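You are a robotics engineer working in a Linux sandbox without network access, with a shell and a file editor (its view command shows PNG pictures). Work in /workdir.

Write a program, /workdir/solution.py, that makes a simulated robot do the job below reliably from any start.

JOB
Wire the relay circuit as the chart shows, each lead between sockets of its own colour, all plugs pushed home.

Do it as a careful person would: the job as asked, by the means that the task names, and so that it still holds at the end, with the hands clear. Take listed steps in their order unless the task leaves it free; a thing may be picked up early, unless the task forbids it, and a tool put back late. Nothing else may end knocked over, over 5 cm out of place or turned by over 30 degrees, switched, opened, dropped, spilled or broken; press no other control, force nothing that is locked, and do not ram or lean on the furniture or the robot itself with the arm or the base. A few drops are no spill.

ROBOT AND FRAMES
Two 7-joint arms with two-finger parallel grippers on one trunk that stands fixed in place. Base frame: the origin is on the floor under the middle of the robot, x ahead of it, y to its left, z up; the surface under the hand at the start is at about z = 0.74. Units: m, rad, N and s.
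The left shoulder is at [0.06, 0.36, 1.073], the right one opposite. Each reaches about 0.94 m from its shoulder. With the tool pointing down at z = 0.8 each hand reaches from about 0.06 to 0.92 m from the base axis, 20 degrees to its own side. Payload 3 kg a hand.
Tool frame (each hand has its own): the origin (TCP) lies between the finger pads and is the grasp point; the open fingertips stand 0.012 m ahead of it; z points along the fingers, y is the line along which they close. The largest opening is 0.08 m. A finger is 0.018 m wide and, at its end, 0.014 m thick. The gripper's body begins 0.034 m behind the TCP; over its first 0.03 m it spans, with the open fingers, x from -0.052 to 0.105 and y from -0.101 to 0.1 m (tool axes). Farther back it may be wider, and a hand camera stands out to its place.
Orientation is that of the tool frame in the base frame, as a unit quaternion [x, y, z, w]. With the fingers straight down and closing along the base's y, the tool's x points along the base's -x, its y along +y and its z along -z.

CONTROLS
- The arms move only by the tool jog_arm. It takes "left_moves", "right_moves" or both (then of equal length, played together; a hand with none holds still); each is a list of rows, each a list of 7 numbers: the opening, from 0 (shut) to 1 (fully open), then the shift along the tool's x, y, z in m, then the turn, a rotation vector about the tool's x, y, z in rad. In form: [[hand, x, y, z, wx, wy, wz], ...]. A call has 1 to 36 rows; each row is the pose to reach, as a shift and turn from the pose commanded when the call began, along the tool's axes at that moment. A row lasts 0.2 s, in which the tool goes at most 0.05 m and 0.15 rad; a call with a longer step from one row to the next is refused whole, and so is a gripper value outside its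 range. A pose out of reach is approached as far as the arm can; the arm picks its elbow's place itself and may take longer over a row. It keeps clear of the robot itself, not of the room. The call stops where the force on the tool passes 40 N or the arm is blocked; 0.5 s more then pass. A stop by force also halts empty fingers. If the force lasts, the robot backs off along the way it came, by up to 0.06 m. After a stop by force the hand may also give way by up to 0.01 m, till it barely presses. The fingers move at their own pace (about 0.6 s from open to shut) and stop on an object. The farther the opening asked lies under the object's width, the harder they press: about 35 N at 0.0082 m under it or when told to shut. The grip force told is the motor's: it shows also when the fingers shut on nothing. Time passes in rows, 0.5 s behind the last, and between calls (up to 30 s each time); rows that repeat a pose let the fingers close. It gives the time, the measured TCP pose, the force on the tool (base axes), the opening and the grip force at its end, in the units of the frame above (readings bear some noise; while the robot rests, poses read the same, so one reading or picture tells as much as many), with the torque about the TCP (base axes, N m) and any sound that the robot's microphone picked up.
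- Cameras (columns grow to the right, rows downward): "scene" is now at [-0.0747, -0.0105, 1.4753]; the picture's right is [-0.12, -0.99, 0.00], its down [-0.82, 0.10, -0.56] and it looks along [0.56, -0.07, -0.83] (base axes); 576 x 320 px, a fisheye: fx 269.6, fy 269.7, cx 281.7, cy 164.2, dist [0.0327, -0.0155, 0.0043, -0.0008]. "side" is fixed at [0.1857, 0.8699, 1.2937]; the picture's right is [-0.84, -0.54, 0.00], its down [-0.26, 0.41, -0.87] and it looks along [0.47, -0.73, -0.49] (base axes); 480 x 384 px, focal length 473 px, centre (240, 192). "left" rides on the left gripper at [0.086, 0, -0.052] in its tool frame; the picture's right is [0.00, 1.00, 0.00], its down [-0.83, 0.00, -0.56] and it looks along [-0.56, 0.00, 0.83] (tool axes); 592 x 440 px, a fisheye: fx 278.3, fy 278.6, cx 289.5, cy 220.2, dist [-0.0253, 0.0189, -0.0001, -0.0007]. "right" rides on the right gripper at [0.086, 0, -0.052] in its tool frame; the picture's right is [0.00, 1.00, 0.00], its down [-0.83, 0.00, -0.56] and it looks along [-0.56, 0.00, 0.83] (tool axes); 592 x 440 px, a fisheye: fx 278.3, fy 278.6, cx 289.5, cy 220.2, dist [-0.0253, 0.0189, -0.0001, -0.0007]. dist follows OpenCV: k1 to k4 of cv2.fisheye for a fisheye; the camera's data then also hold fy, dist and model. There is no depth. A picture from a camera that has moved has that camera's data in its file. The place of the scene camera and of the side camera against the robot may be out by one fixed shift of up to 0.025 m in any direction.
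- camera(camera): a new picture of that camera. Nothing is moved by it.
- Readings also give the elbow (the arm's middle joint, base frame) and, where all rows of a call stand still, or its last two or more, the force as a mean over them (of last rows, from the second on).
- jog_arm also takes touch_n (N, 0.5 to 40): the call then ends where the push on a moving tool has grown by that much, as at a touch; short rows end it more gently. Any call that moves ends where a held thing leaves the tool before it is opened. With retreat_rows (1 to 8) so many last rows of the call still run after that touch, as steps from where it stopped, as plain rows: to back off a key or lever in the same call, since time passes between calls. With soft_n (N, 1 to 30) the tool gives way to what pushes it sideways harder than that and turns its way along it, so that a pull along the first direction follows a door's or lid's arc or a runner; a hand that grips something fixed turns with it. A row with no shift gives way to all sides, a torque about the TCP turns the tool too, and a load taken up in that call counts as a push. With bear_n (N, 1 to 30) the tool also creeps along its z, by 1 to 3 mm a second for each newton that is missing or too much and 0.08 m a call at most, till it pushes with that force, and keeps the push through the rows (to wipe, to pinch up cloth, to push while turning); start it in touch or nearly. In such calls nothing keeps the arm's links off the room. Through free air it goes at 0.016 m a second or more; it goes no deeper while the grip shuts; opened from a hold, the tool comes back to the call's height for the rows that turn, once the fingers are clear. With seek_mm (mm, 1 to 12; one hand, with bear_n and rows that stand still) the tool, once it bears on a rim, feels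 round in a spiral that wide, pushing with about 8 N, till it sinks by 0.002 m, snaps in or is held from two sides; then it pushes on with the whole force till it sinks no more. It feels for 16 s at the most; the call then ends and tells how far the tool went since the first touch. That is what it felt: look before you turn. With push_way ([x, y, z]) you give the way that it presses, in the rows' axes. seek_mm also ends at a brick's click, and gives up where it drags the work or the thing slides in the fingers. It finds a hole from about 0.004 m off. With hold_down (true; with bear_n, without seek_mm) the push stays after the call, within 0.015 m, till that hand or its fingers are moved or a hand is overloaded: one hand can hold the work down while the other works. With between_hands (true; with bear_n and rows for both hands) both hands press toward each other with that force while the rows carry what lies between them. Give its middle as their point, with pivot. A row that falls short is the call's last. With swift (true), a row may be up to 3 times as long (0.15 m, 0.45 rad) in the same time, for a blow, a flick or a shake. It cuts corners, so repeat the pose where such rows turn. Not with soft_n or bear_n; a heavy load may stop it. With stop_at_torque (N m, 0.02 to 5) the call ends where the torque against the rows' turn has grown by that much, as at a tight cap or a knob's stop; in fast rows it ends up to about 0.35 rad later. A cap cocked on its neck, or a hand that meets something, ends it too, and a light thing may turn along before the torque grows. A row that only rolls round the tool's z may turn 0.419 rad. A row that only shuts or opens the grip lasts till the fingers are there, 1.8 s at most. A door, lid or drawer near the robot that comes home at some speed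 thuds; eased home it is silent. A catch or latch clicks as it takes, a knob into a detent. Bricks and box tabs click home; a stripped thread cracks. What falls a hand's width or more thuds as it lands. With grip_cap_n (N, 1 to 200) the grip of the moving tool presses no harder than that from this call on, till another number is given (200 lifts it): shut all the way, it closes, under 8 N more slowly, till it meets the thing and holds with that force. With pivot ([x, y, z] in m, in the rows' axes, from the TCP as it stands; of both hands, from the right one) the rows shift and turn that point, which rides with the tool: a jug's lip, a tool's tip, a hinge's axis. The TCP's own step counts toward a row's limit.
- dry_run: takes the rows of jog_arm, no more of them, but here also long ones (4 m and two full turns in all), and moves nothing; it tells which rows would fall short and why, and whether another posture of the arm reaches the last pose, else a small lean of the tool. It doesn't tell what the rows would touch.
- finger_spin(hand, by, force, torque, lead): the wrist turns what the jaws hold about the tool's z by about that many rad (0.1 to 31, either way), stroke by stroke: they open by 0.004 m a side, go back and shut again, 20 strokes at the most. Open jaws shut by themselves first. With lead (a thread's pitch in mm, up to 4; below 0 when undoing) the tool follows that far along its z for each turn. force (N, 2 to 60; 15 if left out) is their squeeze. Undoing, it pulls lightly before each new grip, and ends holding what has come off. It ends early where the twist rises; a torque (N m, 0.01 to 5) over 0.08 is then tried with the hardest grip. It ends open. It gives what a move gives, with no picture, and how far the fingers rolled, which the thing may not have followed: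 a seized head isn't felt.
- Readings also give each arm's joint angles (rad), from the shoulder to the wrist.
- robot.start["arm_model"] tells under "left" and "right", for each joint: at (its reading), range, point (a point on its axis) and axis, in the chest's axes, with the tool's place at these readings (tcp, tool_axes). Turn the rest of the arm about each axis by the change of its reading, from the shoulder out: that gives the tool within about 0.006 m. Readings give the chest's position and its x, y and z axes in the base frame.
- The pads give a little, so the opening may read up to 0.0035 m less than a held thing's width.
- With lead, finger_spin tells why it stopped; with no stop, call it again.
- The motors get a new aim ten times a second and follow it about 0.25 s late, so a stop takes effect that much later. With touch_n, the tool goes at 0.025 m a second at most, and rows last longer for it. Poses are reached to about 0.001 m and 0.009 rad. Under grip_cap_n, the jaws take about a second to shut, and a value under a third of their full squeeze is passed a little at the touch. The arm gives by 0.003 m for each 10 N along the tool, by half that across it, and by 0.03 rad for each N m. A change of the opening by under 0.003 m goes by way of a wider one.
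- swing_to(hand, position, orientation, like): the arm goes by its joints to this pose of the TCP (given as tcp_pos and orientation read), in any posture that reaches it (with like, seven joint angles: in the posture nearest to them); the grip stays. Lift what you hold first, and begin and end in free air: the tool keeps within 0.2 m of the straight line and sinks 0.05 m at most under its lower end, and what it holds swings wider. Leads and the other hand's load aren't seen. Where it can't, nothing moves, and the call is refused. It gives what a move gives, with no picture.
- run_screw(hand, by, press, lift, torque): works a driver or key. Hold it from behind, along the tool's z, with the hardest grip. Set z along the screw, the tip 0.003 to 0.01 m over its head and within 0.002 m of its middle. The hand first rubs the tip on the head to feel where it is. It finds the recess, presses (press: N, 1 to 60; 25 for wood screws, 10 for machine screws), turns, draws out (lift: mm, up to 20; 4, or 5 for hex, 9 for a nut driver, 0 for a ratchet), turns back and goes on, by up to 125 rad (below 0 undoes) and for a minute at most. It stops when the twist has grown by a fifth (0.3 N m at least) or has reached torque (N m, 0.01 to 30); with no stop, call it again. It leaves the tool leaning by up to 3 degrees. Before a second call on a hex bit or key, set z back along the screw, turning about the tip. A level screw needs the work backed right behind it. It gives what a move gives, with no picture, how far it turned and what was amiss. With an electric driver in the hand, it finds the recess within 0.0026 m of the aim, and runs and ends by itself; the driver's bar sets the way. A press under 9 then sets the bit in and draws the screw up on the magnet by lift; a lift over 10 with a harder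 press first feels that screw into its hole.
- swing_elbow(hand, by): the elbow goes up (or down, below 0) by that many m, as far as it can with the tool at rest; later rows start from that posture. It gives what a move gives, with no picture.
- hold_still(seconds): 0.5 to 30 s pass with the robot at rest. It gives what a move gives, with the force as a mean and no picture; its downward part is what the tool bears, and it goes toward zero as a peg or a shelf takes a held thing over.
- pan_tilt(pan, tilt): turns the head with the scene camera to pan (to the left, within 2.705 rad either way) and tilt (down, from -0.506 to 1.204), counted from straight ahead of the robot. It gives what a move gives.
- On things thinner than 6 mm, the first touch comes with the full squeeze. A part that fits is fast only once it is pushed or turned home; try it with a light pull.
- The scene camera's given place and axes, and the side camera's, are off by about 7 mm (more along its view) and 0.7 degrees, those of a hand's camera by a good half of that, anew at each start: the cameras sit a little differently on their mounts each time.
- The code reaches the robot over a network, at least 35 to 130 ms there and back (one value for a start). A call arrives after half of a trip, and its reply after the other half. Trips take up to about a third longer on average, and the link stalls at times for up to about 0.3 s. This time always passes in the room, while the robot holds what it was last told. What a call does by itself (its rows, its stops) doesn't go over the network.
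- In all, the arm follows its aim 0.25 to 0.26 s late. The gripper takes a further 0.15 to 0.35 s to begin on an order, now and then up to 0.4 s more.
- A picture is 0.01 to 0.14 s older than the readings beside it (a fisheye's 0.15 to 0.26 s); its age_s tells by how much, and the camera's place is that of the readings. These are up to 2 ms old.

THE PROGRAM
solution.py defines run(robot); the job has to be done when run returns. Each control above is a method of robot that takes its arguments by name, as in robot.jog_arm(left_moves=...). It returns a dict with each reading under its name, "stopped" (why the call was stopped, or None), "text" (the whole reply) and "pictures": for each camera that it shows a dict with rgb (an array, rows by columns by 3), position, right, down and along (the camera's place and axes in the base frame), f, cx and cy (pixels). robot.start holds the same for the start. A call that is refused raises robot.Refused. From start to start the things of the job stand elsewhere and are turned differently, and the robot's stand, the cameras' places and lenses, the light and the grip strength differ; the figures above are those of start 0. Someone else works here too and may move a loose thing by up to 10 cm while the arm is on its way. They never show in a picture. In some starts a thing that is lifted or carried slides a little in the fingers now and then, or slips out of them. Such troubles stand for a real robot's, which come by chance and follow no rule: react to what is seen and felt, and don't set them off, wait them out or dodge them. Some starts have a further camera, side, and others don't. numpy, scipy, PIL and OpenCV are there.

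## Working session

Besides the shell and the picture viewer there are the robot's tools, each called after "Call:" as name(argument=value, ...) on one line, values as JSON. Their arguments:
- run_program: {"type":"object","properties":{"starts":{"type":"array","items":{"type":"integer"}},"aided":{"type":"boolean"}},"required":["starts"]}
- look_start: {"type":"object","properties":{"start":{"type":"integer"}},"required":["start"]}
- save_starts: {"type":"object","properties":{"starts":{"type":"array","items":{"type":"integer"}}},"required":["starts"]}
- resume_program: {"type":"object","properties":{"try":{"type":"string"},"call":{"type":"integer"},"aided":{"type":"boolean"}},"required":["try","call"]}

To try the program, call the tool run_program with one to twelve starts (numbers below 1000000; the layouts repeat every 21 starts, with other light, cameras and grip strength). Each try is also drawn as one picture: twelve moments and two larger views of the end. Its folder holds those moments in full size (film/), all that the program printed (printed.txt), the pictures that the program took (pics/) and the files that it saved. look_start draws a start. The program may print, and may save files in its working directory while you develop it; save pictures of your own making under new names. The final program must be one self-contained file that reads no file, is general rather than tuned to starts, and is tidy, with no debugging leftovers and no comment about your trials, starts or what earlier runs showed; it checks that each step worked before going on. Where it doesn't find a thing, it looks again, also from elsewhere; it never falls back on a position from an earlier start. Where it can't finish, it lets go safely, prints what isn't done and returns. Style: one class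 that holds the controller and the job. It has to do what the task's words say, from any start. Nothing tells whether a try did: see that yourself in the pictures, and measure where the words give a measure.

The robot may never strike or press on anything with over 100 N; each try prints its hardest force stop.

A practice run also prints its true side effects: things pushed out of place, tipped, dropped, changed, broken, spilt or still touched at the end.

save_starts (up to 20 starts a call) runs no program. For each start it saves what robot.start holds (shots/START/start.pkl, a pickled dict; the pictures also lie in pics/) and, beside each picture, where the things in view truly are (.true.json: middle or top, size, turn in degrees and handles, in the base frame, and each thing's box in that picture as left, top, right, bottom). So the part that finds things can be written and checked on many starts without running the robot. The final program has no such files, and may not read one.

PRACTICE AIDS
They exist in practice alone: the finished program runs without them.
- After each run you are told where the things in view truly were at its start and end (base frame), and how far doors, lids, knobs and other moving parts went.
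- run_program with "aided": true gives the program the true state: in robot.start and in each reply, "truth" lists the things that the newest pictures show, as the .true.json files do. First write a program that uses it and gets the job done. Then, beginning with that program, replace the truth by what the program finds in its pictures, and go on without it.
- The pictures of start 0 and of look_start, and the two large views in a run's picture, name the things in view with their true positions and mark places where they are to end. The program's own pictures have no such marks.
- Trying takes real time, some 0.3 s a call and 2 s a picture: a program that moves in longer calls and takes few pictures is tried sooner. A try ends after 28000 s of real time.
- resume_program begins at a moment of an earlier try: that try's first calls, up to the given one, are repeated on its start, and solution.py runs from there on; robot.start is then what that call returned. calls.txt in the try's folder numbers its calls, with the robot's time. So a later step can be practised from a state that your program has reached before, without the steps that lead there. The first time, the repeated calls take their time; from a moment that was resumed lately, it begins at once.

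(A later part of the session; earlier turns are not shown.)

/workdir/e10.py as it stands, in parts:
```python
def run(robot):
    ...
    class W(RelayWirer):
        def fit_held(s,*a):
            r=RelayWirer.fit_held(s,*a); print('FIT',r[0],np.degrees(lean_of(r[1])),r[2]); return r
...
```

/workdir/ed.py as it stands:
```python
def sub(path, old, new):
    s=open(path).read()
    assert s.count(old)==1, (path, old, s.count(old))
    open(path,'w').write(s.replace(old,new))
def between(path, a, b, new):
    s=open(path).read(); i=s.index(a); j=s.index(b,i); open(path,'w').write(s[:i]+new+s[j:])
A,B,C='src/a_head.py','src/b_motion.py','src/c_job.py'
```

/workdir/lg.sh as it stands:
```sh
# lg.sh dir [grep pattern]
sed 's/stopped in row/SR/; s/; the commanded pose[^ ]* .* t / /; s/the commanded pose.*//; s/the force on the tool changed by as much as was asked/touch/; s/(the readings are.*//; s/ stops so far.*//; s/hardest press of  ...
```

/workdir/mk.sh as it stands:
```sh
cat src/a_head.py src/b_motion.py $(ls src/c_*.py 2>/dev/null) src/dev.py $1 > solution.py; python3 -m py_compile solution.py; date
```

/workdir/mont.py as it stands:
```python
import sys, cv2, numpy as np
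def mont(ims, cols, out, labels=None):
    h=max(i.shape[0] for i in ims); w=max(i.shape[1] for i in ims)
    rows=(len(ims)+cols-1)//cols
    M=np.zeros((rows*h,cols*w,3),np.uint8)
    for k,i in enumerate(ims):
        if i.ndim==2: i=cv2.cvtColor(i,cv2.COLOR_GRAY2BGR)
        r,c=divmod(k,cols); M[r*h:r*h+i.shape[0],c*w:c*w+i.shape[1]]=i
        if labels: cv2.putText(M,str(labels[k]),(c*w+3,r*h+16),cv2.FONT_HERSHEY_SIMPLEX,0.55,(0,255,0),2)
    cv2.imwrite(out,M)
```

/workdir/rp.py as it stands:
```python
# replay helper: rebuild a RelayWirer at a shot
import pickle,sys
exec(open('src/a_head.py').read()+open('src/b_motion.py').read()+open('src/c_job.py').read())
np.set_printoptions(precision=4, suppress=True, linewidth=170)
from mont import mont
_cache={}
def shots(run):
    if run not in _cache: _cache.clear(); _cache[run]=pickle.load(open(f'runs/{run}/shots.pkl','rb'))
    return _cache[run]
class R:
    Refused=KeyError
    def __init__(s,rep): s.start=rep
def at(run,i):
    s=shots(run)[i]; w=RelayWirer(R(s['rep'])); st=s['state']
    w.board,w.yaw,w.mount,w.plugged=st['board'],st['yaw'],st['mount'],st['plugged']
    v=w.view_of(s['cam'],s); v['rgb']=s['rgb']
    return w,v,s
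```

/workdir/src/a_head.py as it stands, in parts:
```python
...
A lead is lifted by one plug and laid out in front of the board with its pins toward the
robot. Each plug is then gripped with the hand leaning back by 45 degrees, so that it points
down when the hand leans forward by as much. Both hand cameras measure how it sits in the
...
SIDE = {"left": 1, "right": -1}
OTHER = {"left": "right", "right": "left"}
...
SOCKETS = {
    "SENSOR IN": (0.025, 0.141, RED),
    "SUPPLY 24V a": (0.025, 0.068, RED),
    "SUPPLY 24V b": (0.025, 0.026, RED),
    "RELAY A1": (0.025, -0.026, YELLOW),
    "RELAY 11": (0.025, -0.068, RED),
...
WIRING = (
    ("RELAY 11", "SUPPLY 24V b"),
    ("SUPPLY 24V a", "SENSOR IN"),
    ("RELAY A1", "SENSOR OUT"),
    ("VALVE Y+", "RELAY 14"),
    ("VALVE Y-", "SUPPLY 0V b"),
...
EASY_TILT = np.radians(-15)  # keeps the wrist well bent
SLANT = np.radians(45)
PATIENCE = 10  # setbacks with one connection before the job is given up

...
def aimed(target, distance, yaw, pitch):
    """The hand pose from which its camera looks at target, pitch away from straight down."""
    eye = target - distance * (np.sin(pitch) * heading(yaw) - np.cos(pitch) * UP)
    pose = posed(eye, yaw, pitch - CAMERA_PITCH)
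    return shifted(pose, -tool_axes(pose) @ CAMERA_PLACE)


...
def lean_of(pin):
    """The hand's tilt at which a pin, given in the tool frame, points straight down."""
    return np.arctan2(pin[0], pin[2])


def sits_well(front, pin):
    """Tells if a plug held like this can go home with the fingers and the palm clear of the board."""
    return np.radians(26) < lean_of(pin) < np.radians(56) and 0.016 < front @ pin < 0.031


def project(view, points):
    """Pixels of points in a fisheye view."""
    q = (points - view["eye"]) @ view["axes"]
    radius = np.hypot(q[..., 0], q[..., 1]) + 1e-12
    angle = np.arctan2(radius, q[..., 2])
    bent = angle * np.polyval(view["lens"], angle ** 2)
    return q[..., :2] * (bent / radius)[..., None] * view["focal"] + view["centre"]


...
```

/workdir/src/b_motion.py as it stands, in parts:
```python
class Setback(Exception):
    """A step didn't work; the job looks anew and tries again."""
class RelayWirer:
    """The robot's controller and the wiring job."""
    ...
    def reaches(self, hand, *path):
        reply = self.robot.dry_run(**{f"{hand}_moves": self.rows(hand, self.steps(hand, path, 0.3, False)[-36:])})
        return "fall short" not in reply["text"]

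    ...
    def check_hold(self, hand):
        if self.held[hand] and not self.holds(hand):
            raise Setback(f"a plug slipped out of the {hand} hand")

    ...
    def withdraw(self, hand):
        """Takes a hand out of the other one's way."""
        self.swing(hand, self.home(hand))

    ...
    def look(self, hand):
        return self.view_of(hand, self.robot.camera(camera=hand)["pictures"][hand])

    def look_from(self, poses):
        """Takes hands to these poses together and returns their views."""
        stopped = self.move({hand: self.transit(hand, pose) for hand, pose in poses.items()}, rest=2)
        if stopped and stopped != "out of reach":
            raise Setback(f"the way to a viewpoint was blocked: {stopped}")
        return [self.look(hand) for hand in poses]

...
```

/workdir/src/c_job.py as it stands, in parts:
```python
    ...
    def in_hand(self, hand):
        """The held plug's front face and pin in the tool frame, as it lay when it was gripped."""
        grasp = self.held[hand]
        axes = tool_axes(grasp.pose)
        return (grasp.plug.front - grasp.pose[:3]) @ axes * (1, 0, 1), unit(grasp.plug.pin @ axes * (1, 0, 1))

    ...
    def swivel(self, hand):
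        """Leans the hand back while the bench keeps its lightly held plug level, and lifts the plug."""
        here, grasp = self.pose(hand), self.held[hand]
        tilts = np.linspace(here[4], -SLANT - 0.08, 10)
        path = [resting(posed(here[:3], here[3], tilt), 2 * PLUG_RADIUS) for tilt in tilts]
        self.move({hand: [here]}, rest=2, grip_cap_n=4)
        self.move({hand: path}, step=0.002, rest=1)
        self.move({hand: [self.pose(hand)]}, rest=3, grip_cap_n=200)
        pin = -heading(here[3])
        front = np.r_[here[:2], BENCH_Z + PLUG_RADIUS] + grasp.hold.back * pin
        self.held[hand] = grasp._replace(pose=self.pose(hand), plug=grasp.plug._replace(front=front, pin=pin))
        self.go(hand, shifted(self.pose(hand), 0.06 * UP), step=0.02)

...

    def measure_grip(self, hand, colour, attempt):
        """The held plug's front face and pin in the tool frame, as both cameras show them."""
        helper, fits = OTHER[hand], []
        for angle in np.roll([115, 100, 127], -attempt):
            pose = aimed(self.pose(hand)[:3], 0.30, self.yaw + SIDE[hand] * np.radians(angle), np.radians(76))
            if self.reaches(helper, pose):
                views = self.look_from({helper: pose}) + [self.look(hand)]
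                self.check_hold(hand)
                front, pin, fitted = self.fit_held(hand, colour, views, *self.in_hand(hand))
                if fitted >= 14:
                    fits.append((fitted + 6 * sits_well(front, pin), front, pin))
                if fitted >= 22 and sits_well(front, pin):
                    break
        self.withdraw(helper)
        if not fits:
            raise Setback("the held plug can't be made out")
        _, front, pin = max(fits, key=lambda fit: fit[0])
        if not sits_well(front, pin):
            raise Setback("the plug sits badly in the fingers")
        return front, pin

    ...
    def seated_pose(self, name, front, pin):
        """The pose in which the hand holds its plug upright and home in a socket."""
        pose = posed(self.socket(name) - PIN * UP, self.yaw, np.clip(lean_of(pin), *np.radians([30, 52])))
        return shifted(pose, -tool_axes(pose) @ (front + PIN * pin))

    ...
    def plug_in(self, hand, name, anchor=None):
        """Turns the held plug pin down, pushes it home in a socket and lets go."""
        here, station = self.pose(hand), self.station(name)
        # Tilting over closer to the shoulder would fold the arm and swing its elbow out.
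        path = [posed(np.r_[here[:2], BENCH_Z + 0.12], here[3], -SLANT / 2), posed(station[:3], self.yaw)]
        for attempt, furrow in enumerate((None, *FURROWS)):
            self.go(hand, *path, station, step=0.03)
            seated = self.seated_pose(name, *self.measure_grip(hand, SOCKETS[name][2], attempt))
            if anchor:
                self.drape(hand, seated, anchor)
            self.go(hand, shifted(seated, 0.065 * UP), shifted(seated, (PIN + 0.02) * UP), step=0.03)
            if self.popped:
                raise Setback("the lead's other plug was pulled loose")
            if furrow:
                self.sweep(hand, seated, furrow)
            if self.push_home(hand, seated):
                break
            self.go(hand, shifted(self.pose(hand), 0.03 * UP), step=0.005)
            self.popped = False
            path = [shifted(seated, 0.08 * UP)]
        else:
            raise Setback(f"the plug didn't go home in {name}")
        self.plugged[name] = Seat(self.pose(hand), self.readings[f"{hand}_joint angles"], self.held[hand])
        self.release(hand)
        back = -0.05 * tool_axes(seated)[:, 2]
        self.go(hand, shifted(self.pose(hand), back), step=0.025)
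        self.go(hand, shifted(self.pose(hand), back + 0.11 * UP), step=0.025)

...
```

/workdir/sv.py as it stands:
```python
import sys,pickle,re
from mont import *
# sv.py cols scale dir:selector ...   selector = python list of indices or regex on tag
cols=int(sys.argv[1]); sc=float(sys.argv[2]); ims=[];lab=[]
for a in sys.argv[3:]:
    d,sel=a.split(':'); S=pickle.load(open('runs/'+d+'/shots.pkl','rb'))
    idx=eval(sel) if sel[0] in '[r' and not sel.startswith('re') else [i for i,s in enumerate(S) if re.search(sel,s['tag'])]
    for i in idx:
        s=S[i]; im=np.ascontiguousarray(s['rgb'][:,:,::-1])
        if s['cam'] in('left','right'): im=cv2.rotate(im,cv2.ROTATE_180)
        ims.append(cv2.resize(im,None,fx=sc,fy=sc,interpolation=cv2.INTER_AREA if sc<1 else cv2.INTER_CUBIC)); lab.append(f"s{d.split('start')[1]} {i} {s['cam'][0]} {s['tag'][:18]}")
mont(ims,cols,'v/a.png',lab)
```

```bash
cd /workdir; for s in 44 47 52 57 59 61; do echo == $s; sh lg.sh runs/020_start$s "swivel|FIT|BEND|DEPTH|measure_grip| to .*:|sweep" 100 | sed 's/^   //' | grep -B7 "sits badly" | grep -v "^--" | awk '/measure_grip/{printf "%s ",$3; next} /FIT/{gsub(/[\[\]]/," "); a=$5*3.14159/180; printf "(lean %.0f along %.1f below %.1f n%d) ",$5,1000*($2*sin(a)+$4*cos(a)),1000*($4*sin(a)-$2*cos(a)),$6; next} /sits/{print ""; next} /swivel/{printf "SW "}'; done; python3 ls.py 020; grep -c sweep runs/020_start*/log.txt | tr '\n' ' '
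```

```text
== 44
96 (lean 57 along 22.7 below 6.2 n19) 98 (lean 57 along 20.5 below 6.1 n27) 100 (lean 58 along 21.6 below 7.9 n25) 
104 (lean 46 along 31.9 below 7.7 n26) 106 (lean 46 along 31.9 below 7.9 n25) 108 (lean 46 along 31.8 below 8.0 n26) 
112 (lean 58 along 18.9 below 6.3 n26) 114 (lean 58 along 19.4 below 6.0 n18) 116 (lean 60 along 18.5 below 6.7 n27) 
120 (lean 58 along 19.8 below 6.4 n24) 122 (lean 58 along 19.0 below 6.0 n19) 124 (lean 59 along 20.0 below 5.9 n25) 
128 (lean 57 along 19.0 below 6.5 n23) 130 (lean 56 along 19.3 below 6.4 n16) 132 (lean 58 along 18.3 below 6.3 n27) 
136 (lean 59 along 19.7 below 5.2 n24) 138 (lean 58 along 20.0 below 5.6 n19) 140 (lean 59 along 19.3 below 6.2 n25) 
144 (lean 57 along 20.7 below 5.6 n18) 146 (lean 56 along 18.2 below 5.1 n18) 148 (lean 57 along 19.3 below 5.8 n26) 
== 47
20 (lean 50 along 15.3 below 7.6 n26) 22 (lean 50 along 15.2 below 5.7 n19) 24 (lean 49 along 15.2 below 7.9 n27) 
== 52
34 (lean 57 along 19.4 below 7.6 n22) 36 (lean 56 along 19.0 below 8.2 n17) 38 (lean 57 along 19.1 below 8.1 n27) 
84 (lean 49 along 15.6 below 8.7 n27) 86 (lean 50 along 15.4 below 8.0 n23) 88 (lean 48 along 15.7 below 8.8 n28) 
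== 57
57 (lean 63 along 19.8 below 13.9 n28) 59 (lean 63 along 20.1 below 13.5 n25) 61 (lean 61 along 20.6 below 13.2 n27) 
108 (lean 56 along 21.5 below 6.5 n24) 110 (lean 53 along 21.7 below 6.3 n10) 112 (lean 56 along 21.6 below 5.9 n22) 
== 59
72 (lean 58 along 17.9 below 7.9 n27) 74 (lean 57 along 18.2 below 7.6 n26) 76 (lean 57 along 18.2 below 7.1 n20) 
== 61
20 (lean 69 along 18.1 below 14.1 n19) 22 (lean 70 along 17.4 below 15.7 n18) 24 (lean 72 along 12.8 below 13.8 n27) 
020 0 cols: start tail lean along below opening z fz
runs/020_start43/log.txt:0 runs/020_start44/log.txt:0 runs/020_start46/log.txt:6 runs/020_start47/log.txt:3 runs/020_start49/log.txt:0 runs/020_start50/log.txt:0 runs/020_start51/log.txt:3 runs/020_start52/log.txt:0 runs/020_start55/log.txt:0 runs/020_start57/log.txt:0 runs/020_start59/log.txt:6 runs/020_start61/log.txt:3 Traceback (most recent call last):
  File "/workdir/ls.py", line 18, in <module>
    for name,sel in (('heads',R[:,1]==0),('tails',R[:,1]==1)):
                              ~^^^^^
IndexError: too many indices for array: array is 1-dimensional, but 2 were indexed
```

```bash
cd /workdir && cat ls.py; python3 sv.py 4 0.8 "020_start44:[93,94,95,109,110,111,117,118,119,120,146,150]"; sh lg.sh runs/020_start44 "shot|lower|grip t|pick" 130 | awk '/shot 109 /{f=1} /shot 121 /{f=0} f' | cut -c4-110
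```

```text
import re,sys,glob,numpy as np
for run in sys.argv[1:]:
    rows=[]
    for f in sorted(glob.glob(f'runs/{run}_start*/log.txt')):
        st=int(f.split('start')[1].split('/')[0]); kind=None; op=None; low=None; fresh=False
        for l in open(f):
            m=re.search(r'look_closely/(take_\w+)',l)
            if m: kind=m[1][5:]; fresh=True
            m=re.search(r'\] lower .*?\[([^\]]*)\] F\[([^\]]*)\]',l)
            if m: low=[float(x) for x in m[1].split(',')]+[float(m[2].split(',')[2])]
            m=re.search(r'\] grip .*?F\[([^\]]*)\] op(\S+)',l)
            if m and fresh: op=float(m[2]); fz=float(m[1].split(',')[2])
            m=re.match(r'FIT \[([^\]]*)\] (\S+) \[?(\d+)',l)
            if m and fresh and int(m[3])>=22:
                fr=[float(x) for x in m[1].split()]; a=np.radians(float(m[2])); 
                rows.append((st,kind=='tail',float(m[2]),1000*(fr[0]*np.sin(a)+fr[2]*np.cos(a)),1000*(fr[2]*np.sin(a)-fr[0]*np.cos(a)),op,1000*(low[2]-.74),fz)); fresh=False
    R=np.array(rows); print(run,len(R),'cols: start tail lean along below opening z fz')
    for name,sel in (('heads',R[:,1]==0),('tails',R[:,1]==1)):
        print(name,sel.sum(),np.round(np.percentile(R[sel,2:],[10,50,90],axis=0).T,1).tolist())
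    print(np.round(R[abs(R[:,2]-44)>7],1).tolist())
[520] shot 109 right look_from/take_tail
[522] shot 110 right look_closely/pick
[523] pick t=928.6 R3 [0.3664, -0.1317, 0.7786] F[0.6, 0.8, 0.0] op25.6 elb-0.23 q[0.5, 0.5, 0.3, -0.7, 1.2
[525] lower t=932.4 R14 [0.3715, -0.1319, 0.755] F[-0.4, 0.0, 1.0] op25.6 elb-0.22 q[0.5, 0.6, 0.3, -0.7, 1
[526] grip t=933.5 R1 [0.3716, -0.1319, 0.755] F[-0.3, 0.16, 0.03] op12.1 elb-0.22 q[0.5, 0.6, 0.3, -0.7, 1
[527] pick t=934.6 R3 [0.371, -0.1339, 0.8134] F[-0.5, 0.2, -0.6] op12.1 elb-0.24 q[0.5, 0.4, 0.3, -0.6, 1.
[530] shot 111 left look_from/plug_in
[531] shot 112 right measure_grip/connect
[533] shot 113 left look_from/plug_in
[534] shot 114 right measure_grip/connect
[536] shot 115 left look_from/plug_in
[537] shot 116 right measure_grip/connect
[541] lower t=962.2 R7 [0.369, -0.1189, 0.7578] F[0.5, 0.5, 0.5] op12.1 elb-0.24 q[0.6, 0.6, -0.1, 0.4, 1.1
[542] grip t=963.3 R1 [0.369, -0.119, 0.7578] F[0.08, -0.14, 0.22] op21.1 elb-0.24 q[0.6, 0.6, -0.1, 0.4, 1
[548] shot 117 right look_from/take_tail
[550] shot 118 right look_closely/pick
[551] pick t=976.7 R3 [0.3675, -0.1283, 0.7801] F[0.0, -0.7, 0.3] op26.0 elb-0.24 q[0.5, 0.5, 0.3, -0.7, 1.
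[553] lower t=980.2 R13 [0.3707, -0.1308, 0.755] F[0.0, 0.9, 0.1] op26.0 elb-0.23 q[0.5, 0.6, 0.3, -0.7, 1.
[554] grip t=981.3 R1 [0.3707, -0.1308, 0.755] F[0.25, -0.12, -0.11] op12.0 elb-0.23 q[0.5, 0.6, 0.3, -0.7,
[555] pick t=982.5 R3 [0.3705, -0.131, 0.8151] F[0.3, -0.4, -1.1] op12.0 elb-0.25 q[0.4, 0.4, 0.4, -0.6, 1.
[558] shot 119 left look_from/plug_in
[559] shot 120 right measure_grip/connect
```

View /workdir/v/a.png

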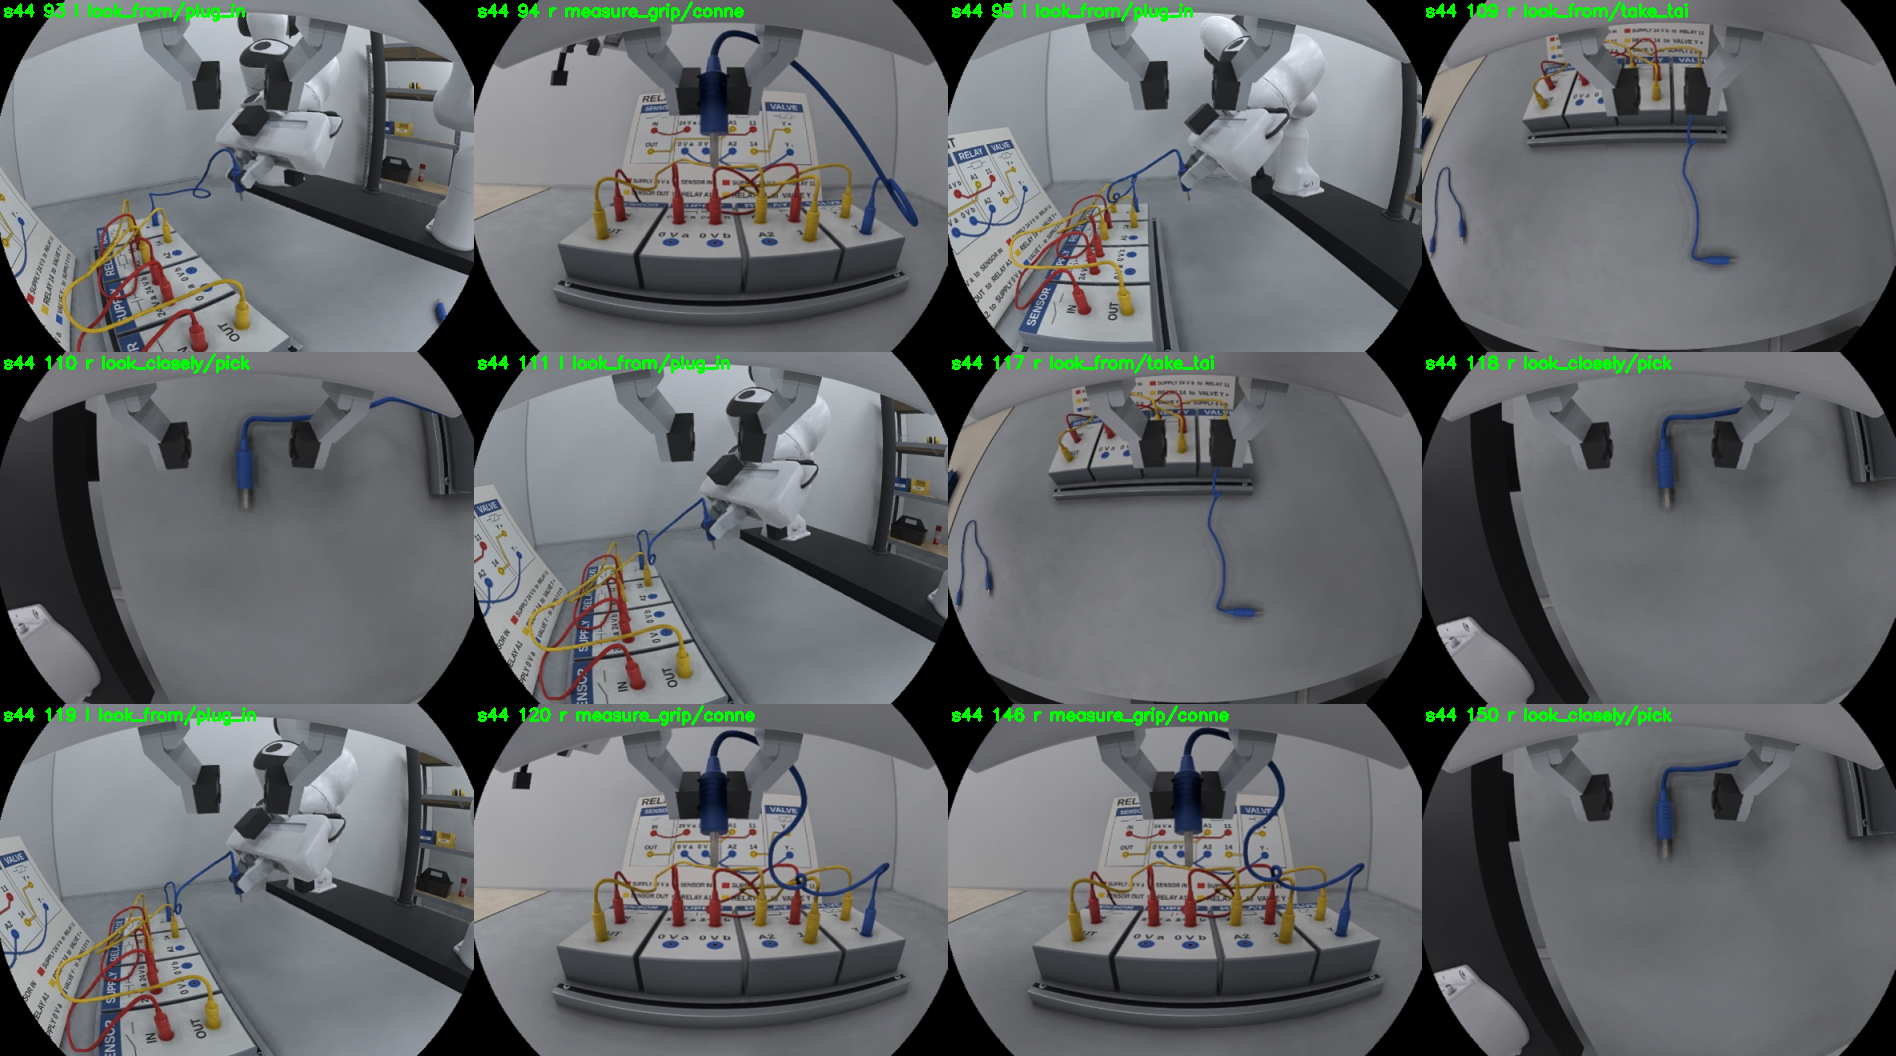

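```bash
cd /workdir && sed -i "s#look_closely/(take_\\\\w+)#look_from/(take_\\\\w+)#" ls.py && grep -n look_from ls.py && sed -i 's/\[10,50,90\]/[2,10,50,90,98]/; s/R\[sel,2:\]/R[sel,2:5]/; $d' ls.py && python3 ls.py 017 020; for s in 46 47 51 59 61; do echo == $s; sh lg.sh runs/020_start$s "sweep|DEPTH|CONN" 90 | grep -B1 -A3 sweep | grep -v sweep | sed 's/^   //' | tr '\n' ' '; echo; done; python3 side.py 020 2>&1 | tail -12
```

```text
7:            m=re.search(r'look_from/(take_\w+)',l)
017 100 cols: start tail lean along below opening z fz
heads 52 [[28.8, 37.2, 40.8, 45.5, 46.3], [19.9, 20.6, 22.3, 23.8, 24.6], [2.7, 5.3, 7.0, 8.3, 10.1]]
tails 48 [[43.2, 44.0, 45.8, 51.0, 52.7], [16.0, 17.2, 20.2, 22.4, 23.0], [6.3, 7.1, 7.9, 8.9, 9.4]]
020 158 cols: start tail lean along below opening z fz
heads 72 [[39.3, 40.6, 43.0, 45.9, 49.3], [20.4, 21.8, 23.4, 24.6, 26.0], [5.5, 6.4, 8.0, 9.2, 10.0]]
tails 86 [[32.5, 44.3, 46.2, 56.8, 60.0], [15.5, 18.4, 21.1, 24.2, 26.0], [4.4, 6.5, 8.3, 9.5, 11.2]]
== 46
DEPTH [0.001  0.0011 0.0025] None DEPTH [-0.0004  0.0014  0.0023] None DEPTH [-0.0002  0.0001 -0.0001] snap DEPTH [-0.      0.0001  0.0003] snap CONNECTED 6 
== 47
DEPTH [-0.0015 -0.0004  0.002 ] None DEPTH [-0.0008  0.     -0.0006] snap DEPTH [ 0.0007 -0.0002 -0.0001] snap CONNECTED 6 
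== 51
DEPTH [ 0.0028 -0.0001  0.0043] None DEPTH [0.0004 0.     0.0007] snap CONNECTED 12 
== 59
DEPTH [-0.0015 -0.0007  0.0038] None DEPTH [-0.0005 -0.0006  0.0002] snap DEPTH [ 0.0004 -0.0002  0.0002] snap CONNECTED 6 -- DEPTH [ 0.0011 -0.0003  0.0053] None DEPTH [ 0.0007 -0.0004  0.0041] None DEPTH [ 0.0004 -0.0007  0.0002] snap CONNECTED 8 
== 61
DEPTH [0.0022 0.0008 0.0046] None DEPTH [0.0007 0.0005 0.0007] snap CONNECTED 6 DEPTH [ 0.0004  0.0001 -0.0005] snap 
020_start43  ?:   0 | ?:   0 | ?:-438 | ?: 143 | ?: 289
020_start44  ?: 564 | ?:-564 | ?:   0 | ?: 148 | ?: 320
020_start46  ?: 414 | ?:   0 | ?:   0 | ?: 150 | ?: 314
020_start47  ?:  67 | ?: -67 | ?:1121 | ?: 170 | ?: 312
020_start49  ?:   0 | ?:   0 | ?:   0 | ?: 142 | ?: 301
020_start50  ?: 338 | ?:-338 | ?:   0 | ?: 146 | ?: 319
020_start51  ?:   0 | ?:   0 | ?:1055 | ?: 207 | ?: 314
020_start52  ?:   0 | ?:   0 | ?:   0 | ?: 150 | ?:  -1
020_start55  ?: 323 | ?:-323 | ?:   0 | ?: 151 | ?: 319
020_start57  ?: 106 | ?:  15 | ?:   0 | ?: 144 | ?: 311
020_start59  ?: 687 | ?:  -6 | ?:  -2 | ?: 108 | ?: 311
020_start61  ?:   0 | ?:   0 | ?:   0 | ?: 149 | ?: 246
```

```bash
cd /workdir && cat > x.py <<'EOF'
from ed import *
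between(A,'def sits_well(front, pin):','def project(','''def tilt_over(name, pin):
    """The tilt that brings a held pin nearest to upright with the palm and the camera clear of the board."""
    return np.clip(lean_of(pin), *np.radians([28, 52 if SOCKETS[name][0] > 0 else 58]))


def sits_well(name, front, pin):
    """Tells if a plug held like this can go home in a socket with the hand clear of the board."""
    return abs(tilt_over(name, pin) - lean_of(pin)) < ASKEW and 0.016 < front @ pin < 0.031


''')
sub(A,'''SLANT = np.radians(45)
''','''SLANT = np.radians(47)
ASKEW = np.radians(5)  # how far from upright a pin may be pushed in
''')
sub(A,'leaning back by 45 degrees','leaning back by some 45 degrees')
sub(C,'-SLANT - 0.08, 10)','-SLANT - 0.045, 10)')
between(C,'    def measure_grip(','    def fit_held(','''    def measure_grip(self, hand, name, attempt):
        """The front face and pin of the plug held for a socket, in the tool frame, as both cameras show them."""
        helper, fits = OTHER[hand], []
        for angle in np.roll([115, 100, 127], -attempt):
            pose = aimed(self.pose(hand)[:3], 0.30, self.yaw + SIDE[hand] * np.radians(angle), np.radians(76))
            if self.reaches(helper, pose):
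                views = self.look_from({helper: pose}) + [self.look(hand)]
                self.check_hold(hand)
                front, pin, fitted = self.fit_held(hand, SOCKETS[name][2], views, *self.in_hand(hand))
                if fitted >= 14:
                    fits.append((fitted + 6 * sits_well(name, front, pin), front, pin))
                if fitted >= 22 and sits_well(name, front, pin):
                    break
        self.withdraw(helper)
        if not fits:
            raise Setback("the held plug can't be made out")
        _, front, pin = max(fits, key=lambda fit: fit[0])
        if not sits_well(name, front, pin):
            self.missed.append((self.held[hand].plug, self.held[hand].hold))
            raise Setback("the plug sits badly in the fingers")
        return front, pin

''')
sub(C,'self.yaw, np.clip(lean_of(pin), *np.radians([30, 52])))','self.yaw, tilt_over(name, pin))')
sub(C,'self.measure_grip(hand, SOCKETS[name][2], attempt)','self.measure_grip(hand, name, attempt)')
EOF
python3 x.py; cp e10.py e11.py; cat >> e11.py <<'EOF'
ASKEW=np.radians(30)
_order=[n for e in WIRING for n in e]
def tilt_over(name,pin):
    i=_order.index(name); lean=lean_of(pin)
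    if i in (5,7,9,11): t=np.radians(58 if i in (7,11) else 0) or lean-np.radians(9)
    else: t=lean-np.radians([5,7,9,11,6,0,8,0,12,0,-0.0,0][i])
    if i==10: t=lean+np.radians(8)
    return t
_sp=RelayWirer.seated_pose
def sp(s,name,front,pin):
    print('   ASKEW %s %.1f tilt %.1f'%(name,np.degrees(lean_of(pin)-tilt_over(name,pin)),np.degrees(tilt_over(name,pin)))); return _sp(s,name,front,pin)
RelayWirer.seated_pose=sp
EOF
sh mk.sh e11.py
```

```text
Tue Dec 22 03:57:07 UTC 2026
```

Call:
run_program(starts=[43,50])

```text
start 43: the program ran to its end; ended at 2568 s after 1388 calls; force stops 2, the hardest at 40 N; side effects: none; picture: runs/021_start43/film.png
truly, at the start (base frame, m): red lead middle [0.58, 0.329, 0.743]; red plug middle [0.456, 0.32, 0.746], turned 103.0 degrees; red plug middle [0.464, 0.283, 0.746], turned 103.0 degrees; yellow lead middle [0.817, 0.405, 0.743]; yellow plug middle [0.693, 0.42, 0.746], turned 92.0 degrees; yellow plug middle [0.695, 0.382, 0.746], turned 92.0 degrees; blue lead middle [0.655, 0.233, 0.743]; blue plug middle [0.542, 0.27, 0.746], turned 69.0 degrees; blue plug middle [0.529, 0.234, 0.746], turned 69.0 degrees; red lead middle [0.65, -0.26, 0.743]; red plug middle [0.55, -0.185, 0.746], turned 62.0 degrees; red plug middle [0.533, -0.219, 0.746], turned 62.0 degrees; yellow lead middle [0.79, -0.348, 0.743]; yellow plug middle [0.683, -0.285, 0.747], turned 68.0 degrees; yellow plug middle [0.669, -0.321, 0.746], turned 68.0 degrees; blue lead middle [0.728, -0.484, 0.743]
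truly, at the end (base frame, m): red lead middle [0.737, 0.128, 0.831]; red plug middle [0.671, 0.161, 0.812], turned -62.0 degrees; red plug middle [0.671, 0.088, 0.812], turned 104.0 degrees; yellow lead middle [0.673, -0.02, 0.851]; yellow plug middle [0.621, -0.048, 0.812], turned -173.0 degrees; yellow plug middle [0.671, -0.121, 0.812], turned 100.0 degrees; blue lead middle [0.659, 0.037, 0.851]; blue plug middle [0.621, 0.088, 0.812], turned -79.0 degrees; blue plug middle [0.621, -0.006, 0.812], turned 103.0 degrees; red lead middle [0.66, -0.014, 0.856]; red plug middle [0.67, -0.153, 0.812], turned 156.0 degrees; red plug middle [0.671, -0.048, 0.813], turned 111.0 degrees; yellow lead middle [0.615, 0.052, 0.82]; yellow plug middle [0.621, 0.161, 0.812], turned -71.0 degrees; yellow plug middle [0.671, -0.006, 0.812], turned -20.0 degrees; blue lead middle [0.652, -0.021, 0.829]
RELAY 11 to SUPPLY 24V b: the plug sits badly in the fingers
RELAY A1 to SENSOR OUT: the plug didn't go home in RELAY A1
RELAY A1 to SENSOR OUT: the lead doesn't lie alone in front of the board
VALVE Y+ to RELAY 14: the plug sits badly in the fingers
VALVE Y- to SUPPLY 0V b: the plug didn't go home in VALVE Y-
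VALVE Y- to SUPPLY 0V b: the right hand didn't get through: out of reach
RELAY A2 to SUPPLY 0V a: no plug stands in RELAY 11
RELAY 11 to SUPPLY 24V b: a plug slipped out of the right hand
RELAY 11 to SUPPLY 24V b: a plug slipped out of the right hand
RELAY 11 to SUPPLY 24V b: no loose red plug is to be seen
RELAY 11 to SUPPLY 24V b: no loose red plug is to be seen
RELAY 11 to SUPPLY 24V b: no loose red plug is to be seen
RELAY 11 to SUPPLY 24V b: no loose red plug is to be seen
RELAY 11 to SUPPLY 24V b: no loose red plug is to be seen
Not done: RELAY 11 to SUPPLY 24V b
plugged 10 real 4632

start 50: the program ran to its end; ended at 3877 s after 1969 calls; force stops 2, the hardest at 57 N; side effects: none; picture: runs/021_start50/film.png
truly, at the start (base frame, m): red lead middle [0.625, 0.3, 0.743]; red plug middle [0.501, 0.293, 0.746], turned 102.0 degrees; red plug middle [0.509, 0.256, 0.746], turned 102.0 degrees; yellow lead middle [0.789, 0.376, 0.743]; yellow plug middle [0.681, 0.316, 0.747], turned 127.0 degrees; yellow plug middle [0.704, 0.287, 0.746], turned 127.0 degrees; blue lead middle [0.807, 0.222, 0.743]; blue plug middle [0.683, 0.228, 0.746], turned 96.0 degrees; blue plug middle [0.687, 0.19, 0.746], turned 96.0 degrees; red lead middle [0.745, -0.277, 0.743]; red plug middle [0.621, -0.258, 0.746], turned 93.0 degrees; red plug middle [0.623, -0.296, 0.746], turned 93.0 degrees; yellow lead middle [0.631, -0.343, 0.743]; yellow plug middle [0.509, -0.323, 0.746], turned 90.0 degrees; yellow plug middle [0.508, -0.361, 0.746], turned 90.0 degrees; blue lead middle [0.81, -0.525, 0.743]
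truly, at the end (base frame, m): red lead middle [0.732, -0.042, 0.813]; red plug middle [0.671, -0.004, 0.813], turned 75.0 degrees; red plug middle [0.671, -0.098, 0.812], turned 121.0 degrees; yellow lead middle [0.62, -0.185, 0.817]; yellow plug middle [0.671, -0.171, 0.812], turned 81.0 degrees; yellow plug middle [0.621, -0.098, 0.812], turned 75.0 degrees; blue lead middle [0.362, 0.012, 0.746]; blue plug middle [0.391, -0.005, 0.747], turned 63.0 degrees; blue plug middle [0.349, -0.063, 0.747], turned -67.0 degrees; red lead middle [0.731, 0.066, 0.823]; red plug middle [0.671, 0.111, 0.812], turned -7.0 degrees; red plug middle [0.671, 0.038, 0.812], turned 94.0 degrees; yellow lead middle [0.702, 0.04, 0.834]; yellow plug middle [0.621, 0.111, 0.812], turned -9.0 degrees; yellow plug middle [0.671, -0.056, 0.812], turned 148.0 degrees; blue lead middle [0.676, -0.098, 0.866]
RELAY 11 to SUPPLY 24V b: the plug didn't go home in RELAY 11
RELAY A1 to SENSOR OUT: the plug didn't go home in RELAY A1
RELAY A1 to SENSOR OUT: the plug didn't go home in RELAY A1
RELAY A1 to SENSOR OUT: the plug didn't go home in SENSOR OUT
VALVE Y+ to RELAY 14: the plug didn't go home in RELAY 14
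VALVE Y+ to RELAY 14: the plug didn't go home in RELAY 14
VALVE Y+ to RELAY 14: the plug sits badly in the fingers
RELAY A2 to SUPPLY 0V a: the plug didn't go home in RELAY A2
RELAY A2 to SUPPLY 0V a: the plug didn't go home in RELAY A2
RELAY A2 to SUPPLY 0V a: the plug didn't go home in RELAY A2
RELAY A2 to SUPPLY 0V a: the right hand didn't get through: stopped in row 5 (right hand): the force on the tool passed its limit at 49 N (the readings are from after the stop); the commanded pose is now the measured one
RELAY A2 to SUPPLY 0V a: the lead's free plug couldn't be had
RELAY A2 to SUPPLY 0V a: the plug didn't go home in RELAY A2
RELAY A2 to SUPPLY 0V a: a plug slipped out of the right hand
RELAY A2 to SUPPLY 0V a: the plug didn't go home in RELAY A2
Not done: RELAY A2 to SUPPLY 0V a
plugged 10 real 7289
```

```bash
cd /workdir; for s in 43 50; do echo == $s; sh lg.sh runs/021_start$s "ASKEW|DEPTH" 90 | sed 's/^   //' | awk '/ASKEW/{$1=""; a=$0; next} {gsub(/[\[\]]/," "); printf "%s | %.1f %.1f %.1f %s\n",a,$2*1000,$3*1000,$4*1000,$5}' | paste - - - | cut -c1-200; done
```

```text
== 43
 RELAY 11 5.0 tilt 37.3 | -0.7 0.0 5.5 None	 RELAY 11 5.0 tilt 37.4 | -1.6 0.4 5.0 None	 RELAY 11 5.0 tilt 36.7 | -2.5 -0.5 -0.7 snap
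 SUPPLY 24V b 7.0 tilt 40.7 | -0.2 -4.2 10.5 None	 SUPPLY 24V b 7.0 tilt 69.3 | -0.1 1.2 16.5 None	 SUPPLY 24V b 7.0 tilt 35.9 | -4.4 -0.7 -0.4 snap
 SUPPLY 24V a 9.0 tilt 31.5 | -5.4 -0.9 0.6 snap	 SENSOR IN 11.0 tilt 42.0 | -4.2 -0.6 5.3 None	 SENSOR IN 11.0 tilt 32.7 | -3.4 -0.7 5.6 None
 SENSOR IN 11.0 tilt 27.5 | -6.3 -0.5 0.2 snap	 RELAY A1 6.0 tilt 32.9 | -0.3 -0.2 5.9 None	 RELAY A1 6.0 tilt 32.2 | -4.7 -1.2 4.2 None
 RELAY A1 6.0 tilt 24.9 | -3.3 -0.7 3.4 None	 RELAY A1 6.0 tilt 17.4 | -2.5 1.8 1.6 None	 RELAY A1 6.0 tilt 44.4 | -4.6 -0.6 0.6 snap
 SENSOR OUT 9.0 tilt 37.2 | -2.4 -0.6 6.3 None	 SENSOR OUT 9.0 tilt 34.1 | 1.6 0.9 6.0 None	 SENSOR OUT 9.0 tilt 37.0 | -5.5 -0.8 -0.6 snap
 VALVE Y+ 8.0 tilt 34.3 | -4.6 -0.3 0.0 snap	 RELAY 14 -15.7 tilt 58.0 | -4.2 0.2 7.5 None	 RELAY 14 -23.6 tilt 58.0 | -4.2 0.5 -1.7 None
 RELAY 14 -12.8 tilt 58.0 | 3.2 -1.1 5.6 None	 RELAY 14 -5.0 tilt 58.0 | 0.8 1.4 5.4 None	 RELAY 14 -5.2 tilt 58.0 | 1.3 0.1 6.3 None
 RELAY 14 -0.7 tilt 58.0 | -0.5 -0.1 0.1 snap	 VALVE Y- 12.0 tilt 26.7 | -1.4 -0.2 6.7 None	 VALVE Y- 12.0 tilt 24.2 | -3.9 -0.3 6.4 None
 VALVE Y- 12.0 tilt 16.7 | -2.6 -0.3 7.1 None	 VALVE Y- 12.0 tilt 14.2 | -3.6 -0.5 6.7 None	 VALVE Y- 12.0 tilt 35.7 | -5.6 -1.4 6.5 None
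 VALVE Y- 12.0 tilt 23.0 | -2.6 -1.6 5.1 None	 VALVE Y- 12.0 tilt 31.2 | -7.5 -0.3 0.2 snap	 SUPPLY 0V b 9.0 tilt 34.3 | -5.8 -0.7 0.8 snap
 RELAY A2 -8.0 tilt 51.9 | 1.1 1.7 6.4 None	 RELAY A2 -8.0 tilt 53.0 | 4.7 0.3 0.1 snap	 SUPPLY 0V a -11.9 tilt 58.0 | 1.4 0.1 6.8 None
 SUPPLY 0V a -6.9 tilt 58.0 | -1.3 0.2 6.6 None	 SUPPLY 0V a -9.3 tilt 58.0 | 2.8 -0.0 6.4 None	 SUPPLY 0V a 0.4 tilt 58.0 | -0.7 -0.1 0.2 snap
== 50
 RELAY 11 5.0 tilt 33.4 | -0.3 0.2 4.2 None	 RELAY 11 5.0 tilt 32.7 | -0.3 0.2 4.4 None	 RELAY 11 5.0 tilt 33.2 | -0.3 0.0 4.4 None
 RELAY 11 5.0 tilt 32.8 | -0.2 0.0 5.0 None	 RELAY 11 5.0 tilt 22.0 | 0.4 0.1 4.4 None	 RELAY 11 5.0 tilt 22.8 | -0.5 0.3 -0.2 snap
 SUPPLY 24V b 7.0 tilt 36.0 | -4.7 -0.6 -0.9 snap	 SUPPLY 24V a 9.0 tilt 34.8 | -5.4 -0.9 -0.6 snap	 SENSOR IN 11.0 tilt 38.8 | -6.5 -0.8 0.8 snap
 RELAY A1 6.0 tilt 34.4 | 0.4 0.7 5.1 None	 RELAY A1 6.0 tilt 34.4 | -0.4 0.0 4.8 None	 RELAY A1 6.0 tilt 33.8 | -4.5 1.1 3.8 None
 RELAY A1 6.0 tilt 24.7 | -0.5 0.4 4.8 None	 RELAY A1 6.0 tilt 38.4 | -0.1 -0.1 5.1 None	 RELAY A1 6.0 tilt 38.5 | -4.8 -1.2 3.9 None
 RELAY A1 6.0 tilt 31.0 | -0.4 0.0 5.2 None	 RELAY A1 6.0 tilt 31.2 | -1.1 -0.1 4.7 None	 RELAY A1 6.0 tilt 36.7 | -1.1 0.1 4.8 None
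 RELAY A1 6.0 tilt 35.3 | -3.8 0.0 -1.2 snap	 SENSOR OUT 9.0 tilt 34.1 | -3.0 -1.6 5.9 None	 SENSOR OUT 9.0 tilt 30.4 | 0.4 -0.2 6.7 None
 SENSOR OUT 9.0 tilt 32.0 | -4.0 -0.9 1.8 None	 SENSOR OUT 9.0 tilt 26.7 | -2.0 -1.0 5.8 None	 SENSOR OUT 9.0 tilt 41.1 | -0.0 -0.2 8.2 None
 SENSOR OUT 9.0 tilt 41.7 | -5.6 -0.1 -0.2 snap	 VALVE Y+ 8.0 tilt 30.2 | -4.5 -0.7 -0.2 snap	 RELAY 14 -5.8 tilt 58.0 | 1.1 0.1 7.1 None
 RELAY 14 -5.4 tilt 58.0 | 1.2 -0.1 7.4 None	 RELAY 14 -6.2 tilt 58.0 | 1.4 0.4 7.3 None	 RELAY 14 -5.5 tilt 58.0 | 1.3 0.2 7.1 None
 RELAY 14 6.7 tilt 58.0 | -0.6 0.3 4.7 None	 RELAY 14 6.6 tilt 58.0 | -1.1 0.2 4.8 None	 RELAY 14 7.5 tilt 58.0 | -1.1 -0.1 5.9 None
 RELAY 14 6.2 tilt 58.0 | 0.9 0.2 6.6 None	 RELAY 14 -25.7 tilt 58.0 | -3.5 -1.1 10.3 None	 RELAY 14 -2.8 tilt 58.0 | 1.0 0.3 0.4 snap
 VALVE Y- 12.0 tilt 27.4 | -7.2 -2.1 6.3 None	 VALVE Y- 12.0 tilt 17.3 | -9.7 -1.5 5.0 None	 VALVE Y- 12.0 tilt 3.3 | 0.8 0.0 6.6 None
 VALVE Y- 12.0 tilt 3.3 | -6.6 -0.3 -1.3 snap	 SUPPLY 0V b 9.0 tilt 33.5 | -4.1 -1.4 5.3 None	 SUPPLY 0V b 9.0 tilt 28.8 | -5.1 -0.9 -0.4 snap
 RELAY A2 -8.0 tilt 51.2 | 0.0 0.1 6.6 None	 RELAY A2 -8.0 tilt 50.7 | 1.3 1.7 6.3 None	 RELAY A2 -8.0 tilt 51.6 | 1.9 1.3 6.2 None
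 RELAY A2 -8.0 tilt 53.1 | 1.8 1.3 6.1 None	 RELAY A2 -8.0 tilt 37.9 | 1.3 -0.3 6.6 None	 RELAY A2 -8.0 tilt 37.2 | 2.0 -0.2 8.3 None
 RELAY A2 -8.0 tilt 38.6 | 1.3 0.1 6.5 None	 RELAY A2 -8.0 tilt 38.6 | 2.0 0.0 6.6 None	 RELAY A2 -8.0 tilt 47.4 | 1.7 1.4 6.2 None
 RELAY A2 -8.0 tilt 49.4 | 1.4 1.4 6.3 None	 RELAY A2 -8.0 tilt 50.6 | 2.5 1.6 6.7 None	 RELAY A2 -8.0 tilt 53.6 | 0.7 0.6 7.1 None
 RELAY A2 -8.0 tilt 51.2 | 1.9 0.6 6.5 None	 RELAY A2 -8.0 tilt 52.2 | 2.0 1.6 6.2 None	 RELAY A2 -8.0 tilt 55.4 | 4.3 -0.7 0.1 snap
 SUPPLY 0V a -14.9 tilt 58.0 | 2.2 2.0 10.0 None	 SUPPLY 0V a -12.5 tilt 58.0 | 24.9 -9.8 16.6 None	 RELAY A2 -8.0 tilt 54.3 | 2.1 1.4 5.8 None
 RELAY A2 -8.0 tilt 55.9 | 1.3 0.1 7.0 None	 RELAY A2 -8.0 tilt 56.2 | 2.4 1.1 6.6 None	 RELAY A2 -8.0 tilt 58.9 | 1.9 1.1 6.7 None
 RELAY A2 -8.0 tilt 51.1 | 1.7 1.2 5.7 None	 RELAY A2 -8.0 tilt 53.3 | 1.2 1.6 6.3 None	 RELAY A2 -8.0 tilt 53.8 | 2.1 0.3 6.7 None
 RELAY A2 -8.0 tilt 55.0 | 1.4 1.5 6.2 None		
```

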